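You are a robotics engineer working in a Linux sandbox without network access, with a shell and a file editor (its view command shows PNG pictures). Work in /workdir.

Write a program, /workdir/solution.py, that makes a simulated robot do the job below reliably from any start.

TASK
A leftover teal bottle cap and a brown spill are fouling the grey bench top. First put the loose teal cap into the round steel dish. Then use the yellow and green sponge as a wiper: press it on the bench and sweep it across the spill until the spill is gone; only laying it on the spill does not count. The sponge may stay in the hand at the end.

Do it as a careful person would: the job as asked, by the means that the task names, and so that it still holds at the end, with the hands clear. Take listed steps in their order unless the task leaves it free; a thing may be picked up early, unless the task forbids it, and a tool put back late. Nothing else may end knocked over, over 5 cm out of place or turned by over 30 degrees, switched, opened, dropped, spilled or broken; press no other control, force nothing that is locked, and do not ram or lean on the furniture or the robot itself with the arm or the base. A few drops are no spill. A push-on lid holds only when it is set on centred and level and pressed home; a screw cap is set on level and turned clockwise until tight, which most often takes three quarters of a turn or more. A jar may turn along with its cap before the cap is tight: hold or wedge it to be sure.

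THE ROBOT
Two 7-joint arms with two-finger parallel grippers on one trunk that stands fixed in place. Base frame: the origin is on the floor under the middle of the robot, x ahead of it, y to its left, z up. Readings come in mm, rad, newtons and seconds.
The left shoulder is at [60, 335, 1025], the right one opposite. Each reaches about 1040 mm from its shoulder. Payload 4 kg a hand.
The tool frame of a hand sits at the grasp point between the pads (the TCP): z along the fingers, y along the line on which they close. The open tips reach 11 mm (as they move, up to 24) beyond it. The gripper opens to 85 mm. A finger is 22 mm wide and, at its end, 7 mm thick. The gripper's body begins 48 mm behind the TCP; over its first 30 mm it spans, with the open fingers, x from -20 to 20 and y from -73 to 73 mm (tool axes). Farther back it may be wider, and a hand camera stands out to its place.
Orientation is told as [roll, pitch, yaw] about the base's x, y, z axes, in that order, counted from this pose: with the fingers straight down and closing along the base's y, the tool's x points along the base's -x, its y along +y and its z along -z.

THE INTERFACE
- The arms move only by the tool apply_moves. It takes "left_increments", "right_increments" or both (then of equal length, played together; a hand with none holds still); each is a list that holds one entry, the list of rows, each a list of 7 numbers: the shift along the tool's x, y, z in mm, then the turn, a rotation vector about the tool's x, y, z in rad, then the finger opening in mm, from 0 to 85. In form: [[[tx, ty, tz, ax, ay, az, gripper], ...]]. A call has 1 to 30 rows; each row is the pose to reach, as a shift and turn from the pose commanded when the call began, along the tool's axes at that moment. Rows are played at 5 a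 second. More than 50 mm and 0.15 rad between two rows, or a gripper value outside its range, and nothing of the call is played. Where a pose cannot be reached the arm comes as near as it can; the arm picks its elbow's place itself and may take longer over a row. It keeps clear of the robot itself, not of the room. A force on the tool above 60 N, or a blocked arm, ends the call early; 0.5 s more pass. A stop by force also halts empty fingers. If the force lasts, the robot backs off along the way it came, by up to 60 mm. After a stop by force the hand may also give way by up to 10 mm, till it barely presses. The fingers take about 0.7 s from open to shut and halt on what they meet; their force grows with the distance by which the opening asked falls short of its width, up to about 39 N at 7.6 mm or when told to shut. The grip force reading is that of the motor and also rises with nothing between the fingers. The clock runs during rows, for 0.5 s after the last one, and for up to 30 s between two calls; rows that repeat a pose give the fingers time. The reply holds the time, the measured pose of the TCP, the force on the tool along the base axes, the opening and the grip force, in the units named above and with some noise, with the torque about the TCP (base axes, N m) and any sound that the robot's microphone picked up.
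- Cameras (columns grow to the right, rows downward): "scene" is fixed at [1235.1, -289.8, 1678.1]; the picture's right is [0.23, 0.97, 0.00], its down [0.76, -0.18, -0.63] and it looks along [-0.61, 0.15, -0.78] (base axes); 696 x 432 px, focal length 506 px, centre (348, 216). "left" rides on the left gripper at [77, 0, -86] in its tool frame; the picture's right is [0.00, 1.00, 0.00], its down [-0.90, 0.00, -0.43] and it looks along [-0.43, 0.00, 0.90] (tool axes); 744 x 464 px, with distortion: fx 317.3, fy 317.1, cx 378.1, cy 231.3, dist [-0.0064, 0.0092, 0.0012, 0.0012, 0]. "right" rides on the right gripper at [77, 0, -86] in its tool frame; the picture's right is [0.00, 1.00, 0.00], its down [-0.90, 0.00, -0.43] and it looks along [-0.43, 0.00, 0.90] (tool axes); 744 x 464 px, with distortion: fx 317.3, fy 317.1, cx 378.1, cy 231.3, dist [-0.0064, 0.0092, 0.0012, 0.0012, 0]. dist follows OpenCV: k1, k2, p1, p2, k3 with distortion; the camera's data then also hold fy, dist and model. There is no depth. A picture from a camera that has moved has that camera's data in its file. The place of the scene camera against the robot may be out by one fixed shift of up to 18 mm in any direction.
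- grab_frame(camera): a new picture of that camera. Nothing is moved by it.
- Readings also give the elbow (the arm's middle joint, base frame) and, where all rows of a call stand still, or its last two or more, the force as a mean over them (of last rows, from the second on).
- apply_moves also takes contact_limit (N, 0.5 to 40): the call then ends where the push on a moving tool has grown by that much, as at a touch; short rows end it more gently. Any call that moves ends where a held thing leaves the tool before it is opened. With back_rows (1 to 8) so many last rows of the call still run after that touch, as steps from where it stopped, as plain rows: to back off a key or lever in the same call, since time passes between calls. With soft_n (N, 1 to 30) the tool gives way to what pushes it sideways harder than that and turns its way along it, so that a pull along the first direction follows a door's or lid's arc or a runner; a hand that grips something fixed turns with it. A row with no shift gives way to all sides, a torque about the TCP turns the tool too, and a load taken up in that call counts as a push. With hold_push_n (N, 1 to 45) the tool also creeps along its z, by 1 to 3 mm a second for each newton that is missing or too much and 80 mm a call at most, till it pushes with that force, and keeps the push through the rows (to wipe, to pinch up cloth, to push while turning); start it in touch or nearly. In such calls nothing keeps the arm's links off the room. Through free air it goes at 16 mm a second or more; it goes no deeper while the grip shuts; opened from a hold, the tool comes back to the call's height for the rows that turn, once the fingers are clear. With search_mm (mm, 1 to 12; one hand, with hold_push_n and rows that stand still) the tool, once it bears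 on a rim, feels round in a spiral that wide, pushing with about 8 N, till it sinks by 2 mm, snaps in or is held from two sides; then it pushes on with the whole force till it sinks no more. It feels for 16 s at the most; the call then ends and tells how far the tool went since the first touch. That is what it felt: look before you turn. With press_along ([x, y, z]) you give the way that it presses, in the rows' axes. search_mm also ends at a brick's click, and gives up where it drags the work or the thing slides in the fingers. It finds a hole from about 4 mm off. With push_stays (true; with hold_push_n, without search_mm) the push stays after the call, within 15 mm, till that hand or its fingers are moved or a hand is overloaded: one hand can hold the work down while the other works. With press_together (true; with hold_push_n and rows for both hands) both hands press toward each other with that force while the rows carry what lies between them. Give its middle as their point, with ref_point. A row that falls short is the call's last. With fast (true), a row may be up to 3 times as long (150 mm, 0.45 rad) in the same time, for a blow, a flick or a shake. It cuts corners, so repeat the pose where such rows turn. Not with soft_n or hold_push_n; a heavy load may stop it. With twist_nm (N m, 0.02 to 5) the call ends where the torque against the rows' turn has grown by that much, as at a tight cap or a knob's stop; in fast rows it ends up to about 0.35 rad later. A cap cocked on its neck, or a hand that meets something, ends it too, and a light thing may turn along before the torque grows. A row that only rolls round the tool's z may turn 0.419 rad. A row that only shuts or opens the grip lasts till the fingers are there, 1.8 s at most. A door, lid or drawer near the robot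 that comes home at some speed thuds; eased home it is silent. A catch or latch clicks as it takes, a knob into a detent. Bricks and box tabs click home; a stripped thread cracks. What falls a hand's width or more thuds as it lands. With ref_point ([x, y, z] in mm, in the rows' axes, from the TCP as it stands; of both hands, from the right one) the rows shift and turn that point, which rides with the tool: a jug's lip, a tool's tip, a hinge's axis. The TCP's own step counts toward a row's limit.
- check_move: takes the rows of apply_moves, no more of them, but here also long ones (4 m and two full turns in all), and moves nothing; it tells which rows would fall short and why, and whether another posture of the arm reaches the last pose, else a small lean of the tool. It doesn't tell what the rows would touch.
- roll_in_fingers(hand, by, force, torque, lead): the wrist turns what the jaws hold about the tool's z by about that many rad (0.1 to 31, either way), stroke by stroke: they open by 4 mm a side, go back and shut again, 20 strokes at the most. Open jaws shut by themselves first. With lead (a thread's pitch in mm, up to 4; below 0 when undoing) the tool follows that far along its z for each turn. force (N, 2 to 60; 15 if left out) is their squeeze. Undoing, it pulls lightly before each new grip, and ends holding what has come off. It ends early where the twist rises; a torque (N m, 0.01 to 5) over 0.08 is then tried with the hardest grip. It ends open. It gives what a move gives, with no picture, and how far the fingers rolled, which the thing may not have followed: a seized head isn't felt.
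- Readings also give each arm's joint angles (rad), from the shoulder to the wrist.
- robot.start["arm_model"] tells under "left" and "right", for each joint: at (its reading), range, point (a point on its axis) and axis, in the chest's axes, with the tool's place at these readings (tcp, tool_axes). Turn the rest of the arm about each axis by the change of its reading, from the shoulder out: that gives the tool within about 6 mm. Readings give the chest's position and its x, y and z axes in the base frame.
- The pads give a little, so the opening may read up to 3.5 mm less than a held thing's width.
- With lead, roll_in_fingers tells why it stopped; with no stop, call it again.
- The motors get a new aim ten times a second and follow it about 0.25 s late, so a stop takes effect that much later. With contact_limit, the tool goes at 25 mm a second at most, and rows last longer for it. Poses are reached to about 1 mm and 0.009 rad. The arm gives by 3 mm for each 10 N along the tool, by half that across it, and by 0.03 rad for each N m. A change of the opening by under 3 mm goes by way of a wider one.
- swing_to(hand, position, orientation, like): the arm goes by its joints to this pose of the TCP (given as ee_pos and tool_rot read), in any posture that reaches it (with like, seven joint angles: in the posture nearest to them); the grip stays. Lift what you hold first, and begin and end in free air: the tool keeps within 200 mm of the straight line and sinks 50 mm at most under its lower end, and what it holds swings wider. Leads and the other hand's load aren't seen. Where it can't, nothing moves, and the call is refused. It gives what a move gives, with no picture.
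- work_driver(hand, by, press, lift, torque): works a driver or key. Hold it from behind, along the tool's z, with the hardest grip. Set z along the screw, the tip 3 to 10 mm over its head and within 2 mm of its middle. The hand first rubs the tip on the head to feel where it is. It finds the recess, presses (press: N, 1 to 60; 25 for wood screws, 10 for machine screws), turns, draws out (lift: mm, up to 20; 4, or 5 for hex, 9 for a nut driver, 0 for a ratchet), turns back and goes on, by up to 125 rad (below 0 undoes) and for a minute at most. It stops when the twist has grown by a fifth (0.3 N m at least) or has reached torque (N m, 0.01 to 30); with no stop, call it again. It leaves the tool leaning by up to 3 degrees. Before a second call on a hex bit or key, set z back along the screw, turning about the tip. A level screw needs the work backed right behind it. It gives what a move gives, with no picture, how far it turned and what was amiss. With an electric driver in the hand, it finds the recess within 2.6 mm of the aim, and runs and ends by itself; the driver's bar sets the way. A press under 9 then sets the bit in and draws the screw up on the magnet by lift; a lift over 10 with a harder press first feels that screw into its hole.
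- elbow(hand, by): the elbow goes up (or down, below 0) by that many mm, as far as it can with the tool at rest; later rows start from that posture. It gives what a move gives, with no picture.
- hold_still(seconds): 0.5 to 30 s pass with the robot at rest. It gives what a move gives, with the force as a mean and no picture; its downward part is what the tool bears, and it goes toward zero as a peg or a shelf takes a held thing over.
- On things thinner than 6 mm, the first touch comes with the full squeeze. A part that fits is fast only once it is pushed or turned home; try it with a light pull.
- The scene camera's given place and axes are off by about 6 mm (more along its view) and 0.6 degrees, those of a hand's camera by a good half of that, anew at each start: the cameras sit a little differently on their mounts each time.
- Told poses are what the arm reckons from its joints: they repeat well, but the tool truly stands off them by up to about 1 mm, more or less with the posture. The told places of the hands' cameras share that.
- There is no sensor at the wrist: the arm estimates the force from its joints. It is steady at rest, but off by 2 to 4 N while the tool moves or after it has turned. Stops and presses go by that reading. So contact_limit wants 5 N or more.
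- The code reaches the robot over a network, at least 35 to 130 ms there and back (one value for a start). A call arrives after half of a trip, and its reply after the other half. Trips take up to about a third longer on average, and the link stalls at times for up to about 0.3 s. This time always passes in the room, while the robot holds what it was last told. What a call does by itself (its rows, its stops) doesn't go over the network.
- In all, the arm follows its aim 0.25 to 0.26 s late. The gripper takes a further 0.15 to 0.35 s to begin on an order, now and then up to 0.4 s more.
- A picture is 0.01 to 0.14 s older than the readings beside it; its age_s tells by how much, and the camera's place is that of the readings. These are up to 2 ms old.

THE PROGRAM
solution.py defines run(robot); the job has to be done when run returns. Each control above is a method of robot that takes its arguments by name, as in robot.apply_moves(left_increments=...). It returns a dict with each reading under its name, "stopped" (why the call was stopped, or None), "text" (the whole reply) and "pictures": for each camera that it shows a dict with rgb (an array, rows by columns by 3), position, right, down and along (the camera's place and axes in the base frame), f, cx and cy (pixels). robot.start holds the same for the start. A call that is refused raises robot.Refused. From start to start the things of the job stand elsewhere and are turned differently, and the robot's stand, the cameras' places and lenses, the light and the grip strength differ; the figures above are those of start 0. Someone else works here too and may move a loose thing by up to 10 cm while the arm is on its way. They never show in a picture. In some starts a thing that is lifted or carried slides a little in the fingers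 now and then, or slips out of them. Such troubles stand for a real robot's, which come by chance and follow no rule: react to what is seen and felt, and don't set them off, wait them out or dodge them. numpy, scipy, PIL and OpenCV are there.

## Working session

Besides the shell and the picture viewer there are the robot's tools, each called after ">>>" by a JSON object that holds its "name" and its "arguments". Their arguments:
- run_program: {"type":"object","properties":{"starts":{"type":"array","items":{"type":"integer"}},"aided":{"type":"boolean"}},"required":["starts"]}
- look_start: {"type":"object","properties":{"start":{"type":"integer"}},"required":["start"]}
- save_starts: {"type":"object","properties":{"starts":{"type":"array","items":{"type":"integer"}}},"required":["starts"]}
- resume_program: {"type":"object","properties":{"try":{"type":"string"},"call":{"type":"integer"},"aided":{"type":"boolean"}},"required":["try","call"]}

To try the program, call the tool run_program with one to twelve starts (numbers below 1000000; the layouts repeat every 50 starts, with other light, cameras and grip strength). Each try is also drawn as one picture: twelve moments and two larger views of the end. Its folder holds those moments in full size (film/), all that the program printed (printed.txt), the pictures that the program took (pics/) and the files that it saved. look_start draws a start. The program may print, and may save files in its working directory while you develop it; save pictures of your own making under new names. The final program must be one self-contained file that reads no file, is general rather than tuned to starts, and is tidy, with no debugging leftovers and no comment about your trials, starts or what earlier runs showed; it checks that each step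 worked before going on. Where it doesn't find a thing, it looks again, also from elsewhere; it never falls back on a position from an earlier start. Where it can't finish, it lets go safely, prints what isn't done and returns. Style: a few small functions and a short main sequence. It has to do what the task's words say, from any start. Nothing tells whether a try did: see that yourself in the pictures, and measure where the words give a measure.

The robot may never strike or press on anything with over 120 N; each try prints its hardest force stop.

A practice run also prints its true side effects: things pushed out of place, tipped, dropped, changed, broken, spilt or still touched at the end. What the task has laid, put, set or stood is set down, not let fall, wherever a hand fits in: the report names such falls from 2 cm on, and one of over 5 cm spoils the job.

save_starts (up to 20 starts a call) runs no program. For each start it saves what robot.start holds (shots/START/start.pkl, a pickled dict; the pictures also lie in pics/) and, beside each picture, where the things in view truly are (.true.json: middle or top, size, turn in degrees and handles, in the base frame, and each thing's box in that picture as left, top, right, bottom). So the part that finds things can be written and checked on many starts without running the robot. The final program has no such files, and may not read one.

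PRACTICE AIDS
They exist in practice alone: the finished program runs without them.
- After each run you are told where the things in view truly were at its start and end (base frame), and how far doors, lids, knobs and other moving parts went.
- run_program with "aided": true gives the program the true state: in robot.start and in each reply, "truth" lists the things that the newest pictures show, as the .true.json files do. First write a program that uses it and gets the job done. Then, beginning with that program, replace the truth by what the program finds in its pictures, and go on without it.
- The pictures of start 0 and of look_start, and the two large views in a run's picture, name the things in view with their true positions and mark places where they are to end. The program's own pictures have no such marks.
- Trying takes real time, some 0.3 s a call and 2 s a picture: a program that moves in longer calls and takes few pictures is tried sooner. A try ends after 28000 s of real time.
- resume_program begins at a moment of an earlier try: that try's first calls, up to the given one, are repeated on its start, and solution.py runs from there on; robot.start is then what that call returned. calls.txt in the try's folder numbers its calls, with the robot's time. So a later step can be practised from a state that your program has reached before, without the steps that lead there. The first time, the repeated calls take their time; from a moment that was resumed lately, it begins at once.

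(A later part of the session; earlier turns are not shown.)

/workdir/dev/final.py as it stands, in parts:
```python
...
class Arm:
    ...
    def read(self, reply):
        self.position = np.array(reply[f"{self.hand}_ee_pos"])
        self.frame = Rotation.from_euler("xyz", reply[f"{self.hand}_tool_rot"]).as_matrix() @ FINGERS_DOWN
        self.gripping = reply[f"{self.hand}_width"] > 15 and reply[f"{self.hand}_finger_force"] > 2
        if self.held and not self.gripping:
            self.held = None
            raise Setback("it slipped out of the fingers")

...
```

View /workdir/dev/t.png

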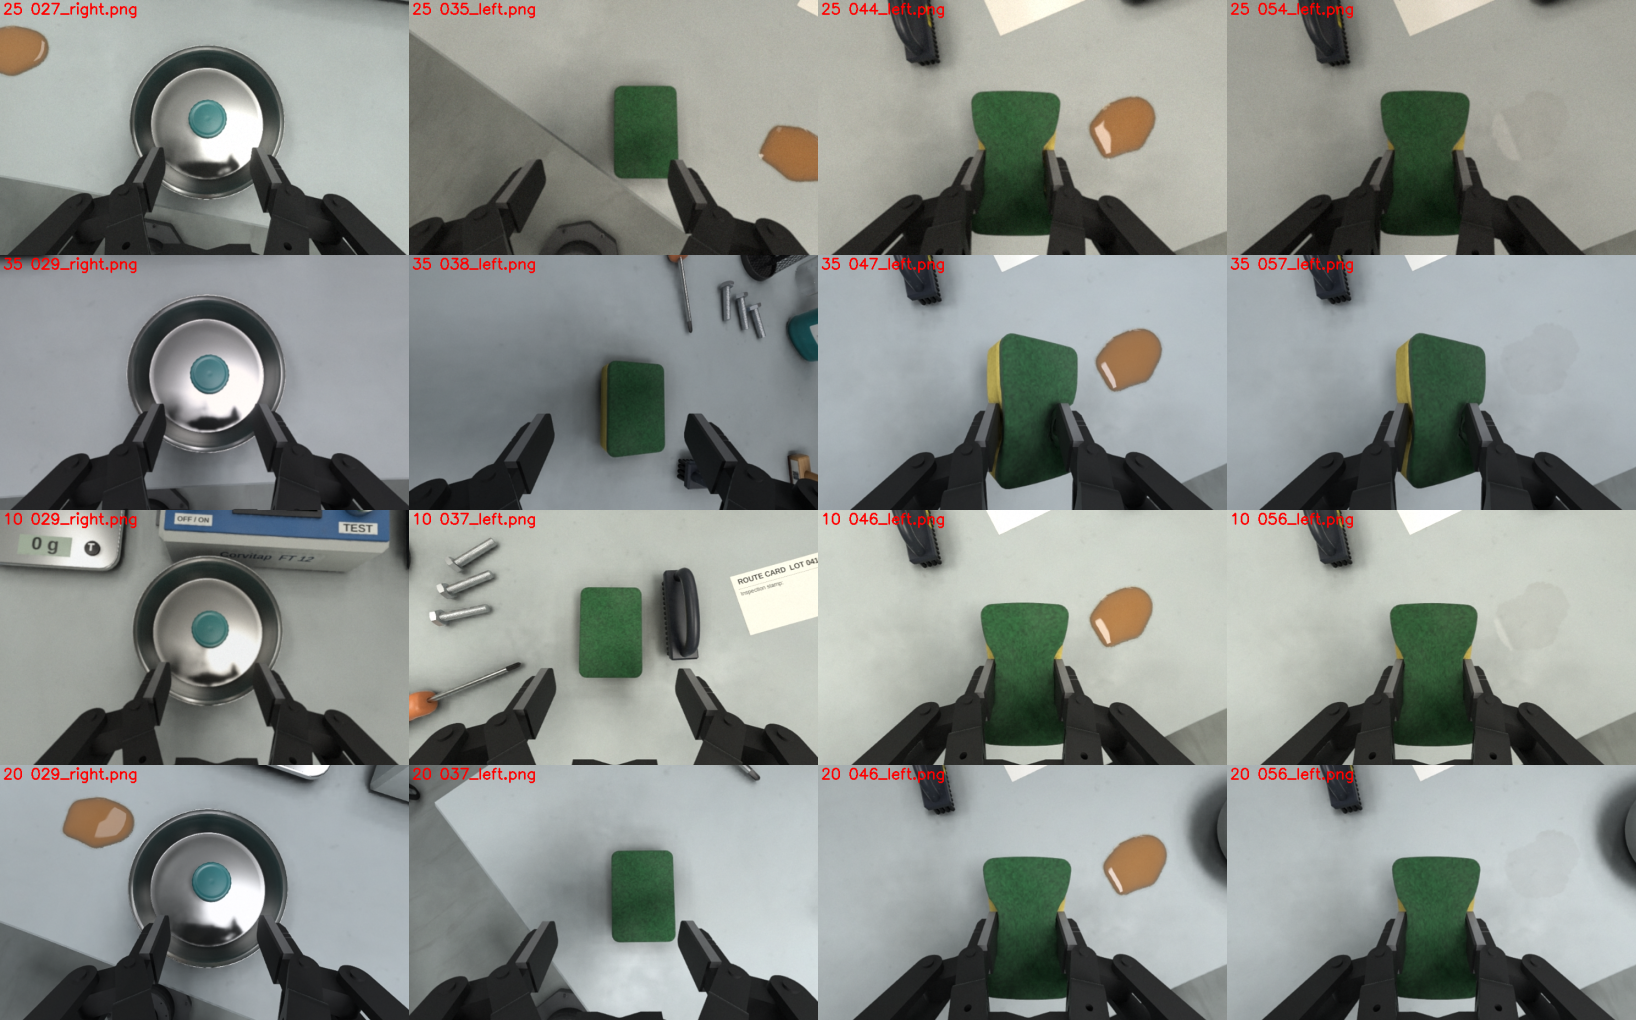

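```bash
cd /workdir && cat dev/final.py && cat dev/logtail.py dev/mk.sh
```

```text
"""Put the teal cap into the steel dish, then wipe the brown spill off the bench with the sponge.

The scene camera tells roughly where a thing is, a hand's camera tells it exactly, and heights are felt.
Lengths are in mm, angles in rad and forces in N; places are in the base frame.
"""
import itertools
from collections import namedtuple

import cv2
import numpy as np
from scipy.signal import fftconvolve
from scipy.spatial.transform import Rotation

SHOULDER = {"left": np.array([60.0, 335.0, 1025.0]), "right": np.array([60.0, -335.0, 1025.0])}
ARM_REACH = 718.0                          # shoulder to wrist, the elbow still a little bent
HAND_LENGTH = 309.5                        # wrist to TCP
FINGERS_DOWN = np.diag([-1.0, 1.0, -1.0])  # the tool's axes when its orientation reads zero
UP = np.array([0.0, 0.0, 1.0])
LEANS = np.radians(np.arange(30, 49))
ROLLS = np.radians(np.arange(-28, 29, 2))

BENCH = 860.0                              # nominal height of the bench top
CAP_HEIGHT, SPONGE_HEIGHT = 24.0, 32.0
DISH_RIM, DISH_FLOOR = (72.0, 42.0), (66.0, 2.0)  # radius and height
HOVER, CAP_CARRY = 68.0, 56.0              # lifts that clear the things on the bench and the dish's rim
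WIPE_PUSH = 8.0

CELL = 1.5                                 # pictures are redrawn as maps with cells of this size
GRID = np.stack(np.meshgrid(np.arange(420, 1200, CELL), np.arange(-800, 800, CELL), indexing="ij"), -1)

Thing = namedtuple("Thing", "xy heading width", defaults=(0.0, 0.0))
Grasp = namedtuple("Grasp", "xy azimuth lean roll")


class Setback(Exception):
    """A step did not work out."""


# ---------------------------------------------------------------- seeing

def distance(a, b):
    return np.linalg.norm(a - b, axis=-1)


def within_reach(xy):
    return np.min([distance(xy, shoulder[:2]) for shoulder in SHOULDER.values()], axis=0) < 980


def top_view(picture, height):
    """The white-balanced picture as a map of the level plane at this height over the bench; unseen cells are 0."""
    rgb = cv2.GaussianBlur(picture["rgb"].astype(np.float32) + 1, (0, 0), 0.7)
    grey = rgb.mean(2)
    low, high = np.percentile(grey, [60, 90])
    rgb /= np.median(rgb[(grey >= low) & (grey <= high)], axis=0)
    ray = np.dstack([GRID, np.full(GRID.shape[:2], BENCH + height)]) - picture["position"]
    depth = np.maximum(ray @ picture["along"], 1.0)
    x, y = (np.clip(ray @ picture[axis] / depth, -2, 2).astype(np.float32) for axis in ("right", "down"))
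    k1, k2, p1, p2, k3 = picture.get("dist", np.zeros(5))
    r2 = x * x + y * y
    gain = 1 + r2 * (k1 + r2 * (k2 + r2 * k3))
    u = picture["cx"] + picture["f"] * (x * gain + 2 * p1 * x * y + p2 * (r2 + 2 * x * x))
    v = picture["cy"] + picture.get("fy", picture["f"]) * (y * gain + 2 * p2 * x * y + p1 * (r2 + 2 * y * y))
    return cv2.remap(rgb, u.astype(np.float32), v.astype(np.float32), cv2.INTER_LINEAR)


def disk(radius):
    return cv2.getStructuringElement(cv2.MORPH_ELLIPSE, (2 * round(radius / CELL) + 1,) * 2)


def coloured(view, hues, saturation, value=0.1):
    """Mask of the cells in this range of hue (degrees), without specks."""
    h, s, v = cv2.split(cv2.cvtColor(view, cv2.COLOR_RGB2HSV))
    mask = (h > hues[0]) & (h < hues[1]) & (s > saturation) & (v > value)
    return cv2.morphologyEx(mask.astype(np.uint8), cv2.MORPH_OPEN, disk(1.5))


def largest_patch(mask, widths, lengths, least_fill):
    """The largest patch within reach that has such a width and length and fills enough of its hull, or None."""
    best, best_area = None, 0.0
    mask = cv2.morphologyEx(mask, cv2.MORPH_CLOSE, disk(5))
    for contour in cv2.findContours(mask, cv2.RETR_EXTERNAL, cv2.CHAIN_APPROX_NONE)[0]:
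        hull = cv2.convexHull(GRID[contour[:, 0, 1], contour[:, 0, 0]].astype(np.float32))
        _, (a, b), angle = cv2.minAreaRect(hull)
        if not (widths[0] < min(a, b) < widths[1] and lengths[0] < max(a, b) < lengths[1]):
            continue
        moments = cv2.moments(hull)
        area, xy = moments["m00"], np.array([moments["m10"], moments["m01"]]) / moments["m00"]
        if area > best_area and within_reach(xy) and cv2.contourArea(contour) * CELL ** 2 > least_fill * area:
            best, best_area = Thing(xy, np.radians(angle + 90 * (b > a)), min(a, b)), area
    return best


def circle_map(picture, radius, height):
    """For each cell, the share of a level circle around it that shows as an edge."""
    grey = top_view(picture, height).mean(2)
    seen = cv2.erode((grey > 0).astype(np.uint8), disk(8))
    grey = cv2.GaussianBlur(grey, (0, 0), 1.0)
    slope = seen * (cv2.Sobel(grey, -1, 0, 1) + 1j * cv2.Sobel(grey, -1, 1, 0)) / (8 * CELL)
    edges = slope ** 2 / (abs(slope) ** 2 + 0.015 ** 2)
    steps = np.arange(-60, 61) * CELL
    offset = steps[:, None] + 1j * steps
    ring = np.exp(-((abs(offset) - radius) / 2) ** 2)
    return fftconvolve(edges, ring / ring.sum() * np.exp(-2j * np.angle(offset)), "same").real.clip(0)


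def find_dish(picture):
    score = np.sqrt(circle_map(picture, *DISH_RIM) * circle_map(picture, *DISH_FLOOR)) * within_reach(GRID)
    return Thing(GRID.reshape(-1, 2)[score.argmax()]) if score.max() > 0.3 else None


def find_cap(picture):
    """Green blurred into blue looks teal too, so the fringe of blue things is left out."""
    view = top_view(picture, CAP_HEIGHT / 2)
    blue = cv2.dilate(cv2.erode(coloured(view, (205, 240), 0.4, 0.3), disk(3)), disk(23))
    cap = largest_patch(coloured(view, (168, 198), 0.16) & ~blue, (20, 58), (32, 85), 0.75)
    return cap and Thing(cap.xy)


def sponge_mask(view):
    return coloured(view, (40, 158), 0.17)


def find_sponge(picture):
    return largest_patch(sponge_mask(top_view(picture, SPONGE_HEIGHT / 2)), (25, 125), (70, 160), 0.7)


def brown_mask(picture):
    view = top_view(picture, 0)
    return coloured(view, (23, 38), 0.2, 0.3) & ~cv2.dilate(sponge_mask(view), disk(5))


def find_spill(picture):
    return largest_patch(brown_mask(picture), (35, 200), (50, 200), 0.0)


# ---------------------------------------------------------------- moving

def pose(grasp, lift=0.0):
    """TCP and tool axes that put the pads low over grasp.xy.

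    The fingers lean out toward the azimuth, which adds reach, with the hand's camera on the upper side.
    """
    frame = Rotation.from_euler("ZXY", [grasp.azimuth, grasp.roll, -grasp.lean]).as_matrix() @ np.diag([1, -1, -1])
    return np.append(grasp.xy, BENCH + 15 + lift) + 13 * frame[:, 2] / frame[2, 2], frame


def direction(azimuth):
    return np.array([np.cos(azimuth), np.sin(azimuth)])


def angle_between(a, b, period=2 * np.pi):
    return abs((a - b + period / 2) % period - period / 2)


class Arm:
    def __init__(self, robot, hand):
        self.robot, self.hand, self.shoulder = robot, hand, SHOULDER[hand]
        self.opening = 85.0
        self.held = None  # the grasp by which the thing in the hand was picked up
        self.home = Grasp(np.array([470.0, self.shoulder[1]]), 0.0, LEANS[0], 0.0)
        self.read(robot.start)

    def read(self, reply):
        self.position = np.array(reply[f"{self.hand}_ee_pos"])
        self.frame = Rotation.from_euler("xyz", reply[f"{self.hand}_tool_rot"]).as_matrix() @ FINGERS_DOWN
        self.gripping = reply[f"{self.hand}_width"] > 15 and reply[f"{self.hand}_finger_force"] > 2
        if self.held and not self.gripping:
            self.held = None
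            raise Setback("it slipped out of the fingers")

    def look(self, camera=None):
        camera = camera or self.hand
        return self.robot.grab_frame(camera=camera)["pictures"][camera]

    def bearing(self, xy):
        return np.arctan2(xy[1] - self.shoulder[1], xy[0] - self.shoulder[0])

    def overreach(self, grasp, lift=30.0):
        point, frame = pose(grasp, lift)
        return max(0.0, distance(point - HAND_LENGTH * frame[:, 2], self.shoulder) - ARM_REACH)

    def plan(self, xy, azimuths=None, least_lean=0.0, rolls=(0.0,)):
        """The grasp at xy that is in reach with the least roll, lean and turning, or else the nearest to it."""
        facing = np.arctan2(self.frame[1, 0], self.frame[0, 0])
        choices = itertools.product(azimuths or [self.bearing(xy)], LEANS[LEANS >= least_lean], rolls)
        return min((Grasp(xy, *choice) for choice in choices),
                   key=lambda g: self.overreach(g) + 4 * abs(g.roll) + g.lean + 0.1 * angle_between(g.azimuth, facing))

    def play(self, poses, **options):
        """Run through the poses; True if that ended early at the touch that was asked for."""
        for first in range(0, len(poses), 30):
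            rows = [[*(self.frame.T @ (point - self.position)), *Rotation.from_matrix(self.frame.T @ frame).as_rotvec(),
                     self.opening] for point, frame in poses[first:first + 30]]
            reply = self.robot.apply_moves(**{f"{self.hand}_increments": [np.array(rows).tolist()]}, **options)
            self.read(reply)
            if reply["stopped"]:
                if "contact_limit" not in options:
                    raise Setback(reply["stopped"])
                return True
        return False

    def move(self, point, frame=None, step=35.0, **options):
        turn = Rotation.from_matrix(self.frame.T @ (self.frame if frame is None else frame)).as_rotvec()
        count = int(max(distance(point, self.position) / step, np.linalg.norm(turn) / 0.12)) + 1
        return self.play([(self.position + (point - self.position) * share,
                           self.frame @ Rotation.from_rotvec(turn * share).as_matrix())
                          for share in np.arange(1, count + 1) / count], **options)

    def grip(self, opening):
        self.opening = opening
        self.play([(self.position, self.frame)] * 3)

    def rise(self, lift):
        """Go straight up to at least this lift."""
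        missing = pose(self.home, lift)[0][2] - self.position[2]
        if missing > 3:
            self.move(self.position + missing * UP, step=20.0)

    def hover(self, grasp, lift=HOVER):
        """Go to where the hand's camera has a clear view of grasp.xy."""
        back = 40 + 1.1 * self.overreach(grasp, lift)
        self.rise(lift)
        self.move(*pose(grasp._replace(xy=grasp.xy - back * direction(self.bearing(grasp.xy))), lift))

    def touch_down(self, grasp, start, highest, force=7.0):
        """Go down over grasp.xy from the lift `start` till something is felt, which must be below `highest`."""
        point, frame = pose(grasp)
        self.move(point + start * UP, frame, step=20.0)
        if distance(self.position, point + start * UP) > 8:
            raise Setback("the place is out of reach")
        if not self.move(point - 25 * UP, frame, step=5.0, contact_limit=force):
            raise Setback("nothing was felt under the hand")
        if self.position[2] > point[2] + highest:
            raise Setback("something is in the way of the hand")

    def unfold(self):
        """Swing to the home pose, with the elbow up and the last joint in the middle of its range."""
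        point, frame = pose(self.home, 190)
        self.read(self.robot.swing_to(hand=self.hand, position=point.tolist(), like=[0, 0, 0, 1.9, 0, 0.8, 0],
                                      orientation=Rotation.from_matrix(frame @ FINGERS_DOWN).as_euler("xyz").tolist()))

    def park(self):
        self.rise(HOVER)
        self.move(*pose(self.home, 190))


# ---------------------------------------------------------------- handling things

def nearest(arms, xy):
    return sorted(arms, key=lambda arm: distance(arm.shoulder[:2], xy))


def search(arm, find):
    """Find a thing with the scene camera, or else from several places over the bench."""
    thing = find(arm.look("scene"))
    for side in (1.2, 0.45, -0.3):
        if thing is None:
            arm.rise(HOVER)
            arm.move(*pose(arm.plan(np.array([650.0, side * arm.shoulder[1]])), 170))
            thing = find(arm.look()) or find(arm.look("scene"))
    if thing is None:
        raise Setback(f"the {find.__name__.removeprefix('find_')} is nowhere to be seen")
    return thing


def home_in(arm, find, thing, plan, lift=HOVER):
    """Hover by the thing, following it if it has moved, till the hand's camera confirms its place."""
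    for _ in range(6):
        arm.hover(plan(thing), lift)
        seen = find(arm.look())
        if seen and distance(seen.xy, thing.xy) < 10 and angle_between(seen.heading, thing.heading, np.pi) < 0.15:
            return seen
        thing = seen or search(arm, find)
    raise Setback("the hand's camera does not confirm the place")


def pick_up(arm, grasp, opening, squeeze, clearance):
    """Feel for the bench with the open fingers around the thing, rise by the clearance and close them."""
    arm.opening = opening
    arm.touch_down(grasp, 32, 6 + 45 * abs(np.sin(grasp.roll)))
    arm.move(arm.position + clearance * UP)
    arm.grip(squeeze)
    if not arm.gripping:
        arm.grip(opening)
        raise Setback("the fingers closed on nothing")
    arm.held = grasp


def set_down(arm, grasp, lift, highest):
    """Lower the held thing till it stands, let go of it and rise."""
    arm.touch_down(grasp, lift, highest)
    arm.held = None
    arm.grip(62 if arm.opening == 0 else 78)
    arm.rise(HOVER)


def put_back(arm):
    """Set the held thing down where it was picked up, in line with the arm."""
    arm.rise(HOVER)
    set_down(arm, arm.plan(arm.held.xy, least_lean=arm.held.lean), HOVER, 30)


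# ---------------------------------------------------------------- the cap

def dish_around_cap(picture):
    cap, dish = find_cap(picture), find_dish(picture)
    return dish if cap and dish and distance(cap.xy, dish.xy) < DISH_FLOOR[0] else None


def pick_up_cap(arm, grasp):
    pick_up(arm, grasp, 64, 0, 8)
    arm.rise(CAP_CARRY)


def bring_cap_closer(helper, cap):
    """With the other arm, move the cap to just beside the spill, where both arms reach."""
    spill = search(helper, find_spill)
    cap = home_in(helper, find_cap, cap, lambda thing: helper.plan(thing.xy))
    pick_up_cap(helper, helper.plan(cap.xy))
    place = Thing(spill.xy + 95 * (cap.xy - spill.xy) / distance(cap.xy, spill.xy))
    set_down(helper, helper.plan(place.xy, least_lean=helper.held.lean), CAP_CARRY, 12)
    helper.park()
    return place


def put_cap_in_dish(arms):
    """Returns the dish, once the cap is seen to lie in it."""
    dish = search(arms[1], find_dish)
    arm, helper = nearest(arms, dish.xy)
    lean = arm.plan(dish.xy).lean

    def plan(thing):
        return arm.plan(thing.xy, least_lean=arm.held.lean if arm.held else lean)

    if not arm.held:
        cap = home_in(arm, find_cap, search(arm, find_cap), plan)
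        if distance(cap.xy, dish.xy) < 150 and (around := dish_around_cap(arm.look())):
            return around
        if arm.overreach(plan(cap)) > 3:
            arm.park()
            cap = home_in(arm, find_cap, bring_cap_closer(helper, cap), plan)
        pick_up_cap(arm, plan(cap))
    dish = home_in(arm, find_dish, dish, plan, CAP_CARRY)
    set_down(arm, plan(dish), CAP_CARRY, 30)
    arm.hover(plan(dish))
    dish = dish_around_cap(arm.look())
    if dish is None:
        raise Setback("the cap is not seen in the dish")
    return dish


# ---------------------------------------------------------------- the spill

def pick_up_sponge(arm, sponge, lean):
    """Grip it across its width, leaning as the wiping needs; a full squeeze would fold it over."""
    def plan(thing):
        ends = [a for a in (thing.heading, thing.heading + np.pi) if angle_between(a, arm.bearing(thing.xy)) < 1.8]
        return arm.plan(thing.xy, ends, lean, ROLLS)

    sponge = home_in(arm, find_sponge, sponge, plan)
    grasp = plan(sponge)
    pick_up(arm, grasp, min(85, sponge.width + 11), min(39, 0.6 * sponge.width),
            max(4, 14 - 40 * abs(np.sin(grasp.roll))))
    arm.rise(HOVER)


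def spill_left(arm, centre, axes):
    """Places of the brown that is left around centre.xy, looked at from two sides if the first shows none."""
    for offset in ([-45, 125], [-110, 95]):
        arm.move(*pose(centre._replace(xy=centre.xy + offset @ axes), HOVER))
        points = GRID[(brown_mask(arm.look()) > 0) & (distance(GRID, centre.xy) < 130)]
        if len(points):
            break
    return points


def clear_of_dish(place, dish):
    """Shift a place of the sponge so that it and the fingers pass the dish; both are given along the sponge's axes."""
    gap = dish - place - np.clip(dish - place, -47, 47)
    return place - gap * max(0.0, (DISH_RIM[0] + 9) / max(np.linalg.norm(gap), 1.0) - 1)


def sweep(arm, centre, axes, points, dish):
    """Press the sponge down beside the points and sweep it sideways over them and back, in overlapping lanes."""
    def over(place):
        return centre._replace(xy=clear_of_dish(place, axes @ dish.xy) @ axes)

    (near, end), (far, begin) = (points @ axes.T).min(0), (points @ axes.T).max(0)
    inset = min(20.0, (far - near) / 2)
    lanes = np.linspace(near + inset, far - inset, 2 + int((far - near) / 100))
    stroke = np.arange(begin + 45, end - 28, -12.0)
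    arm.touch_down(over(np.array([lanes[0], stroke[0]])), HOVER, 28)
    for lane in lanes:
        lift = arm.position[2] - pose(centre)[0][2]
        arm.play([pose(over(np.array([lane, side])), lift) for side in [*stroke, *stroke[-2::-1]]],
                 hold_push_n=WIPE_PUSH, press_along=(-arm.frame[2]).tolist())
    arm.rise(HOVER)


def wipe_spill(arms, spill, dish):
    """Returns once no brown is left; a grip that does not wipe well is given up."""
    arm = next((arm for arm in arms if arm.held), None)
    if arm is None:
        sponge = search(arms[0], find_sponge)
        arm = nearest(arms, sponge.xy)[0]
        pick_up_sponge(arm, sponge, arm.plan(spill.xy + 50 * direction(arm.bearing(spill.xy))).lean)
    centre = arm.plan(spill.xy, least_lean=arm.held.lean)
    across = direction(centre.azimuth + np.pi / 2)
    axes = np.array([direction(centre.azimuth), np.copysign(1, across @ (spill.xy - dish.xy)) * across])
    for sweeps_left in (3, 2, 1, 0):
        points = spill_left(arm, centre, axes)
        if not len(points):
            return
        if sweeps_left:
            sweep(arm, centre, axes, points, dish)
    put_back(arm)
    raise Setback("some of the spill is left")


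# ---------------------------------------------------------------- the job

def attempt(step, arms, *args):
    """Do a step; after a setback, get clear of the bench and begin it anew."""
    for _ in range(7):
        try:
            for arm in arms:
                if arm.held:
                    arm.rise(CAP_CARRY)
                elif distance(arm.position, pose(arm.home, 190)[0]) > 30:
                    arm.park()
            return step(arms, *args)
        except (Setback, arms[0].robot.Refused) as reason:
            print(f"Setback in {step.__name__}: {reason}")
    raise Setback(f"{step.__name__} kept failing")


def run(robot):
    arms = [Arm(robot, hand) for hand in SHOULDER]
    undone = "the cap is not in the dish and the spill is not wiped"
    try:
        for arm in arms:
            arm.unfold()
        dish = attempt(put_cap_in_dish, arms)
        undone = "the spill is not wiped away"
        spill = attempt(lambda arms: search(arms[0], find_spill), arms)
        attempt(wipe_spill, arms, spill, dish)
        print("Done: the cap lies in the dish and the spill is gone.")
    except (Setback, robot.Refused) as reason:
        print(f"Not done: {undone} ({reason}).")


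class _Log:
    def __init__(s, r): s.r = r; s.start = r.start; s.Refused = r.Refused; s.n = 0; s.last = {}
    def __getattr__(s, name):
        def call(**kw):
            rep = getattr(s.r, name)(**kw); s.n += 1
            h = kw.get('hand') or next((k[:-11] for k in kw if k.endswith('_increments')), None)
            o = f"#{s.n} "
            if h:
                R = Rotation.from_euler('xyz', rep[h + '_tool_rot']).as_matrix() @ FINGERS_DOWN
                o += f"t{rep['time']} {h[0]} {rep[h+'_ee_pos']} az{np.degrees(np.arctan2(R[1,0],R[0,0])):.0f} tilt{np.degrees(np.arccos(-R[2,2])):.0f} F{rep[h+'_ft_force']} w{rep[h+'_width']} f{rep[h+'_finger_force']} q{np.round(rep[h+'_joint angles'],1).tolist()} {[k[:4] for k in kw if k in ('contact_limit','hold_push_n')] or ''}"
                st = rep['stopped']
                if st: o += ' TOUCH' if 'as much as was asked' in st else ' STOP ' + st
                for l in rep['text'].split('\n'):
                    if not l.startswith(('left', 'right', 'time', 'chest', 'stopped')): o += ' || ' + l
            else: o += 'pic ' + kw.get('camera', '')
            for t in rep.get('truth', []):
                if t['name'] in ('lid', 'sponge', 'steel parts dish') and s.last.get(t['name']) != t['centre']:
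                    s.last[t['name']] = t['centre']; o += f" TRUE {t['name'][:5]} {t['centre']} {t.get('tilt','')}"
            print(o); return rep
        return call
def _wrap(fn):
    def w(*a):
        r = fn(*a); print('   ', fn.__name__, None if r is None else (np.round(r.xy, 1).tolist(), round(np.degrees(r.heading)) % 180, round(r.width))); return r
    w.__name__ = fn.__name__; return w
find_cap, find_dish, find_sponge, find_spill = map(_wrap, (find_cap, find_dish, find_sponge, find_spill))
_run = run
def run(robot): _run(_Log(robot))
#!/bin/sh
cd /workdir; cat dev/final.py dev/logtail.py "$@" > solution.py
```

```bash
cd /workdir && python - <<'E'
s=open('dev/logtail.py').read()
s=s.replace("class _Log:","import builtins\ndef _log(*a):\n    with open('log.txt', 'a') as f: builtins.print(*a, file=f)\ndef print(*a):\n    builtins.print(*a); _log('>>>', *a)\nclass _Log:",1)
s=s.replace("print(o); return rep","_log(o); return rep").replace("r = fn(*a); print(","r = fn(*a); _log(")
open('dev/logtail.py','w').write(s)
E
sh dev/mk.sh; ls runs; ls runs/005_start25
```

```text
003_start0
004_start0
005_start10
005_start20
005_start25
005_start35
calls.txt
film
film.png
pics
printed.txt
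solution.py
```

>>> {"name": "run_program", "arguments": {"starts": [18,33,1,15,28,34], "aided": true}}

```text
start 18: the program ran to its end; ended at 85 s after 46 calls; force stops 0; side effects: none; picture: runs/006_start18/film.png
truly, at the start (base frame, mm): lid middle [810.0, 50.0, 872.0], turned -90.0 degrees; steel parts dish middle [709.0, -417.0, 881.0], turned -105.0 degrees; sponge middle [653.0, 173.0, 876.0]
truly, at the end (base frame, mm): lid middle [712.0, -416.0, 886.0], turned -124.0 degrees; steel parts dish middle [709.0, -417.0, 881.0], turned -105.0 degrees; sponge middle [690.0, 83.0, 934.0]; antistatic brush middle [950.0, 130.0, 889.0], turned -10.0 degrees; left bench drawer middle [712.0, 220.0, 693.0], slid to 0.0 (shut 0.0, open 220.0); route card middle [950.0, -15.0, 860.0], turned -87.0 degrees; middle bench drawer middle [712.0, -160.0, 693.0], slid to 0.0 (shut 0.0, open 220.0); bench scale tare button middle [904.0, -255.0, 879.0], slid to -0.0 (shut 0.0, open 2.0); bench scale middle [990.0, -200.0, 869.0], turned -90.0 degrees
truly, parts that move: left bench drawer slides from 0 (shut) to 220 (open) mm: 0 at the start, 0 to 0 on the way, 0 at the end; middle bench drawer slides from 0 (shut) to 220 (open) mm: 0 at the start, 0 to 0 on the way, 0 at the end; bench scale tare button slides from 0 (shut) to 2 (open) mm: -0 at the start, -0 to -0 on the way, -0 at the end; tester power switch turns from 0 (shut) to 90 (open) degrees: 0 at the start, 0 to 0 on the way, 0 at the end; green test button slides from 0 (shut) to 4 (open) mm: -0 at the start, -0 to -0 on the way, -0 at the end; tester lid turns from 0 (shut) to 100 (open) degrees: 0 at the start, 0 to 0 on the way, 0 at the end
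Done: the cap lies in the dish and the spill is gone.

start 33: the program ran to its end; ended at 86 s after 46 calls; force stops 0; side effects: none; picture: runs/006_start33/film.png
truly, at the start (base frame, mm): lid middle [810.0, 150.0, 872.0], turned -90.0 degrees; steel parts dish middle [731.0, -203.0, 881.0], turned -87.0 degrees; sponge middle [676.0, 360.0, 876.0]
truly, at the end (base frame, mm): lid middle [733.0, -202.0, 886.0], turned -112.0 degrees; steel parts dish middle [731.0, -203.0, 881.0], turned -87.0 degrees; sponge middle [667.0, 194.0, 935.0]; left bench drawer middle [712.0, 320.0, 693.0], slid to 0.0 (shut 0.0, open 220.0); antistatic brush middle [950.0, 230.0, 889.0], turned -10.0 degrees; route card middle [950.0, 85.0, 860.0], turned -87.0 degrees; middle bench drawer middle [712.0, -60.0, 693.0], slid to 0.0 (shut 0.0, open 220.0); cross screwdriver middle [920.0, 520.0, 875.0], turned -80.0 degrees; bench scale tare button middle [904.0, -155.0, 879.0], slid to -0.0 (shut 0.0, open 2.0)
truly, parts that move: left bench drawer slides from 0 (shut) to 220 (open) mm: 0 at the start, 0 to 0 on the way, 0 at the end; middle bench drawer slides from 0 (shut) to 220 (open) mm: 0 at the start, 0 to 0 on the way, 0 at the end; bench scale tare button slides from 0 (shut) to 2 (open) mm: -0 at the start, -0 to -0 on the way, -0 at the end
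Done: the cap lies in the dish and the spill is gone.

start 1: the program ran to its end; ended at 80 s after 40 calls; force stops 0; side effects: none; picture: runs/006_start1/film.png
truly, at the start (base frame, mm): lid middle [810.0, 50.0, 872.0], turned -90.0 degrees; steel parts dish middle [823.0, -417.0, 881.0], turned -44.0 degrees; sponge middle [780.0, 236.0, 876.0]
truly, at the end (base frame, mm): lid middle [823.0, -419.0, 886.0], turned -124.0 degrees; steel parts dish middle [823.0, -417.0, 881.0], turned -44.0 degrees; sponge middle [711.0, 75.0, 936.0]; antistatic brush middle [950.0, 130.0, 889.0], turned -10.0 degrees; route card middle [950.0, -15.0, 860.0], turned -87.0 degrees; left bench drawer middle [712.0, 220.0, 693.0], slid to 0.0 (shut 0.0, open 220.0); middle bench drawer middle [712.0, -160.0, 693.0], slid to 0.0 (shut 0.0, open 220.0); bench scale tare button middle [904.0, -255.0, 879.0], slid to -0.0 (shut 0.0, open 2.0); bench scale middle [990.0, -200.0, 869.0], turned -90.0 degrees; bench cleaner bottle middle [1124.0, 232.0, 984.0], turned -67.0 degrees
truly, parts that move: bench scale tare button slides from 0 (shut) to 2 (open) mm: -0 at the start, -0 to -0 on the way, -0 at the end; middle bench drawer slides from 0 (shut) to 220 (open) mm: 0 at the start, 0 to 0 on the way, 0 at the end; left bench drawer slides from 0 (shut) to 220 (open) mm: 0 at the start, 0 to 0 on the way, 0 at the end; tester power switch turns from 0 (shut) to 90 (open) degrees: 0 at the start, 0 to 0 on the way, 0 at the end; green test button slides from 0 (shut) to 4 (open) mm: -0 at the start, -0 to -0 on the way, -0 at the end; sprung test probes slides from 0 (shut) to 5 (open) mm: -0 at the start, -0 to -0 on the way, -0 at the end;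 tester lid turns from 0 (shut) to 100 (open) degrees: 0 at the start, 0 to 0 on the way, 0 at the end
Done: the cap lies in the dish and the spill is gone.

start 15: the program ran to its end; ended at 147 s after 127 calls; force stops 0; side effects: sponge was laid on the spill, not wiped over it; picture: runs/006_start15/film.png
truly, at the start (base frame, mm): lid middle [810.0, 150.0, 872.0], turned -90.0 degrees; steel parts dish middle [683.0, -191.0, 881.0], turned -174.0 degrees; sponge middle [719.0, 482.0, 876.0]
truly, at the end (base frame, mm): lid middle [725.0, -255.0, 886.0], turned 29.0 degrees; steel parts dish middle [722.0, -258.0, 881.0], turned -176.0 degrees; sponge middle [719.0, 482.0, 876.0]; safety goggles middle [750.0, -60.0, 696.0], turned -90.0 degrees; middle bench drawer middle [712.0, -60.0, 693.0], slid to 0.0 (shut 0.0, open 220.0); bench scale middle [990.0, -100.0, 869.0], turned -90.0 degrees; route card middle [950.0, 85.0, 860.0], turned -87.0 degrees
truly, parts that move: bench scale tare button slides from 0 (shut) to 2 (open) mm: -0 at the start, -0 to -0 on the way, -0 at the end; middle bench drawer slides from 0 (shut) to 220 (open) mm: 0 at the start, 0 to 0 on the way, 0 at the end; left bench drawer slides from 0 (shut) to 220 (open) mm: 0 at the start, 0 to 0 on the way, 0 at the end; tester power switch turns from 0 (shut) to 90 (open) degrees: 0 at the start, 0 to 0 on the way, 0 at the end
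Setback in put_cap_in_dish: it slipped out of the fingers
Setback in put_cap_in_dish: the cap is not seen in the dish
Setback in put_cap_in_dish: the hand's camera does not confirm the place
Setback in put_cap_in_dish: the hand's camera does not confirm the place
Setback in put_cap_in_dish: the hand's camera does not confirm the place
Setback in put_cap_in_dish: the hand's camera does not confirm the place
Setback in put_cap_in_dish: the hand's camera does not confirm the place
Not done: the cap is not in the dish and the spill is not wiped (put_cap_in_dish kept failing).

start 28: the program ran to its end; ended at 88 s after 44 calls; force stops 0; side effects: none; picture: runs/006_start28/film.png
truly, at the start (base frame, mm): lid middle [810.0, 50.0, 872.0], turned -90.0 degrees; steel parts dish middle [818.0, -448.0, 881.0], turned 36.0 degrees; sponge middle [760.0, 321.0, 876.0]
truly, at the end (base frame, mm): lid middle [818.0, -449.0, 886.0], turned -125.0 degrees; steel parts dish middle [818.0, -448.0, 881.0], turned 36.0 degrees; sponge middle [698.0, 76.0, 933.0]; antistatic brush middle [950.0, 130.0, 889.0], turned -10.0 degrees; route card middle [950.0, -15.0, 860.0], turned -87.0 degrees; left bench drawer middle [712.0, 220.0, 693.0], slid to 0.0 (shut 0.0, open 220.0); middle bench drawer middle [712.0, -160.0, 693.0], slid to 0.0 (shut 0.0, open 220.0); bench scale tare button middle [904.0, -255.0, 879.0], slid to -0.0 (shut 0.0, open 2.0); bench scale middle [990.0, -200.0, 869.0], turned -90.0 degrees
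truly, parts that move: bench scale tare button slides from 0 (shut) to 2 (open) mm: -0 at the start, -0 to -0 on the way, -0 at the end; middle bench drawer slides from 0 (shut) to 220 (open) mm: 0 at the start, 0 to 0 on the way, 0 at the end; left bench drawer slides from 0 (shut) to 220 (open) mm: 0 at the start, 0 to 0 on the way, 0 at the end; tester power switch turns from 0 (shut) to 90 (open) degrees: 0 at the start, 0 to 0 on the way, 0 at the end; green test button slides from 0 (shut) to 4 (open) mm: -0 at the start, -0 to -0 on the way, -0 at the end; sprung test probes slides from 0 (shut) to 5 (open) mm: -0 at the start, -0 to -0 on the way, -0 at the end; tester lid turns from 0 (shut) to 100 (open) degrees: 0 at the start, 0 to 0 on the way, 0 at the end
Done: the cap lies in the dish and the spill is gone.

start 34: the program ran to its end; ended at 88 s after 48 calls; force stops 0; side effects: none; picture: runs/006_start34/film.png
truly, at the start (base frame, mm): lid middle [810.0, 100.0, 872.0], turned -90.0 degrees; steel parts dish middle [728.0, -347.0, 881.0], turned -125.0 degrees; sponge middle [789.0, 331.0, 876.0]
truly, at the end (base frame, mm): lid middle [728.0, -344.0, 886.0], turned -122.0 degrees; steel parts dish middle [728.0, -347.0, 881.0], turned -125.0 degrees; sponge middle [685.0, 100.0, 935.0]; antistatic brush middle [950.0, 180.0, 889.0], turned -10.0 degrees; route card middle [950.0, 35.0, 860.0], turned -87.0 degrees; left bench drawer middle [712.0, 270.0, 693.0], slid to 0.0 (shut 0.0, open 220.0); middle bench drawer middle [712.0, -110.0, 693.0], slid to 0.0 (shut 0.0, open 220.0); bench scale tare button middle [904.0, -205.0, 879.0], slid to -0.0 (shut 0.0, open 2.0); bench scale middle [990.0, -150.0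, 869.0], turned -90.0 degrees; bench cleaner bottle middle [1080.0, 258.0, 984.0], turned -103.0 degrees
truly, parts that move: bench scale tare button slides from 0 (shut) to 2 (open) mm: -0 at the start, -0 to -0 on the way, -0 at the end; middle bench drawer slides from 0 (shut) to 220 (open) mm: 0 at the start, 0 to 0 on the way, 0 at the end; left bench drawer slides from 0 (shut) to 220 (open) mm: 0 at the start, 0 to 0 on the way, 0 at the end; tester power switch turns from 0 (shut) to 90 (open) degrees: 0 at the start, 0 to 0 on the way, 0 at the end; green test button slides from 0 (shut) to 4 (open) mm: -0 at the start, -0 to -0 on the way, -0 at the end; sprung test probes slides from 0 (shut) to 5 (open) mm: -0 at the start, -0 to -0 on the way, -0 at the end; tester lid turns from 0 (shut) to 100 (open) degrees: 0 at the start, 0 to 0 on the way, 0 at the end
Done: the cap lies in the dish and the spill is gone.
```

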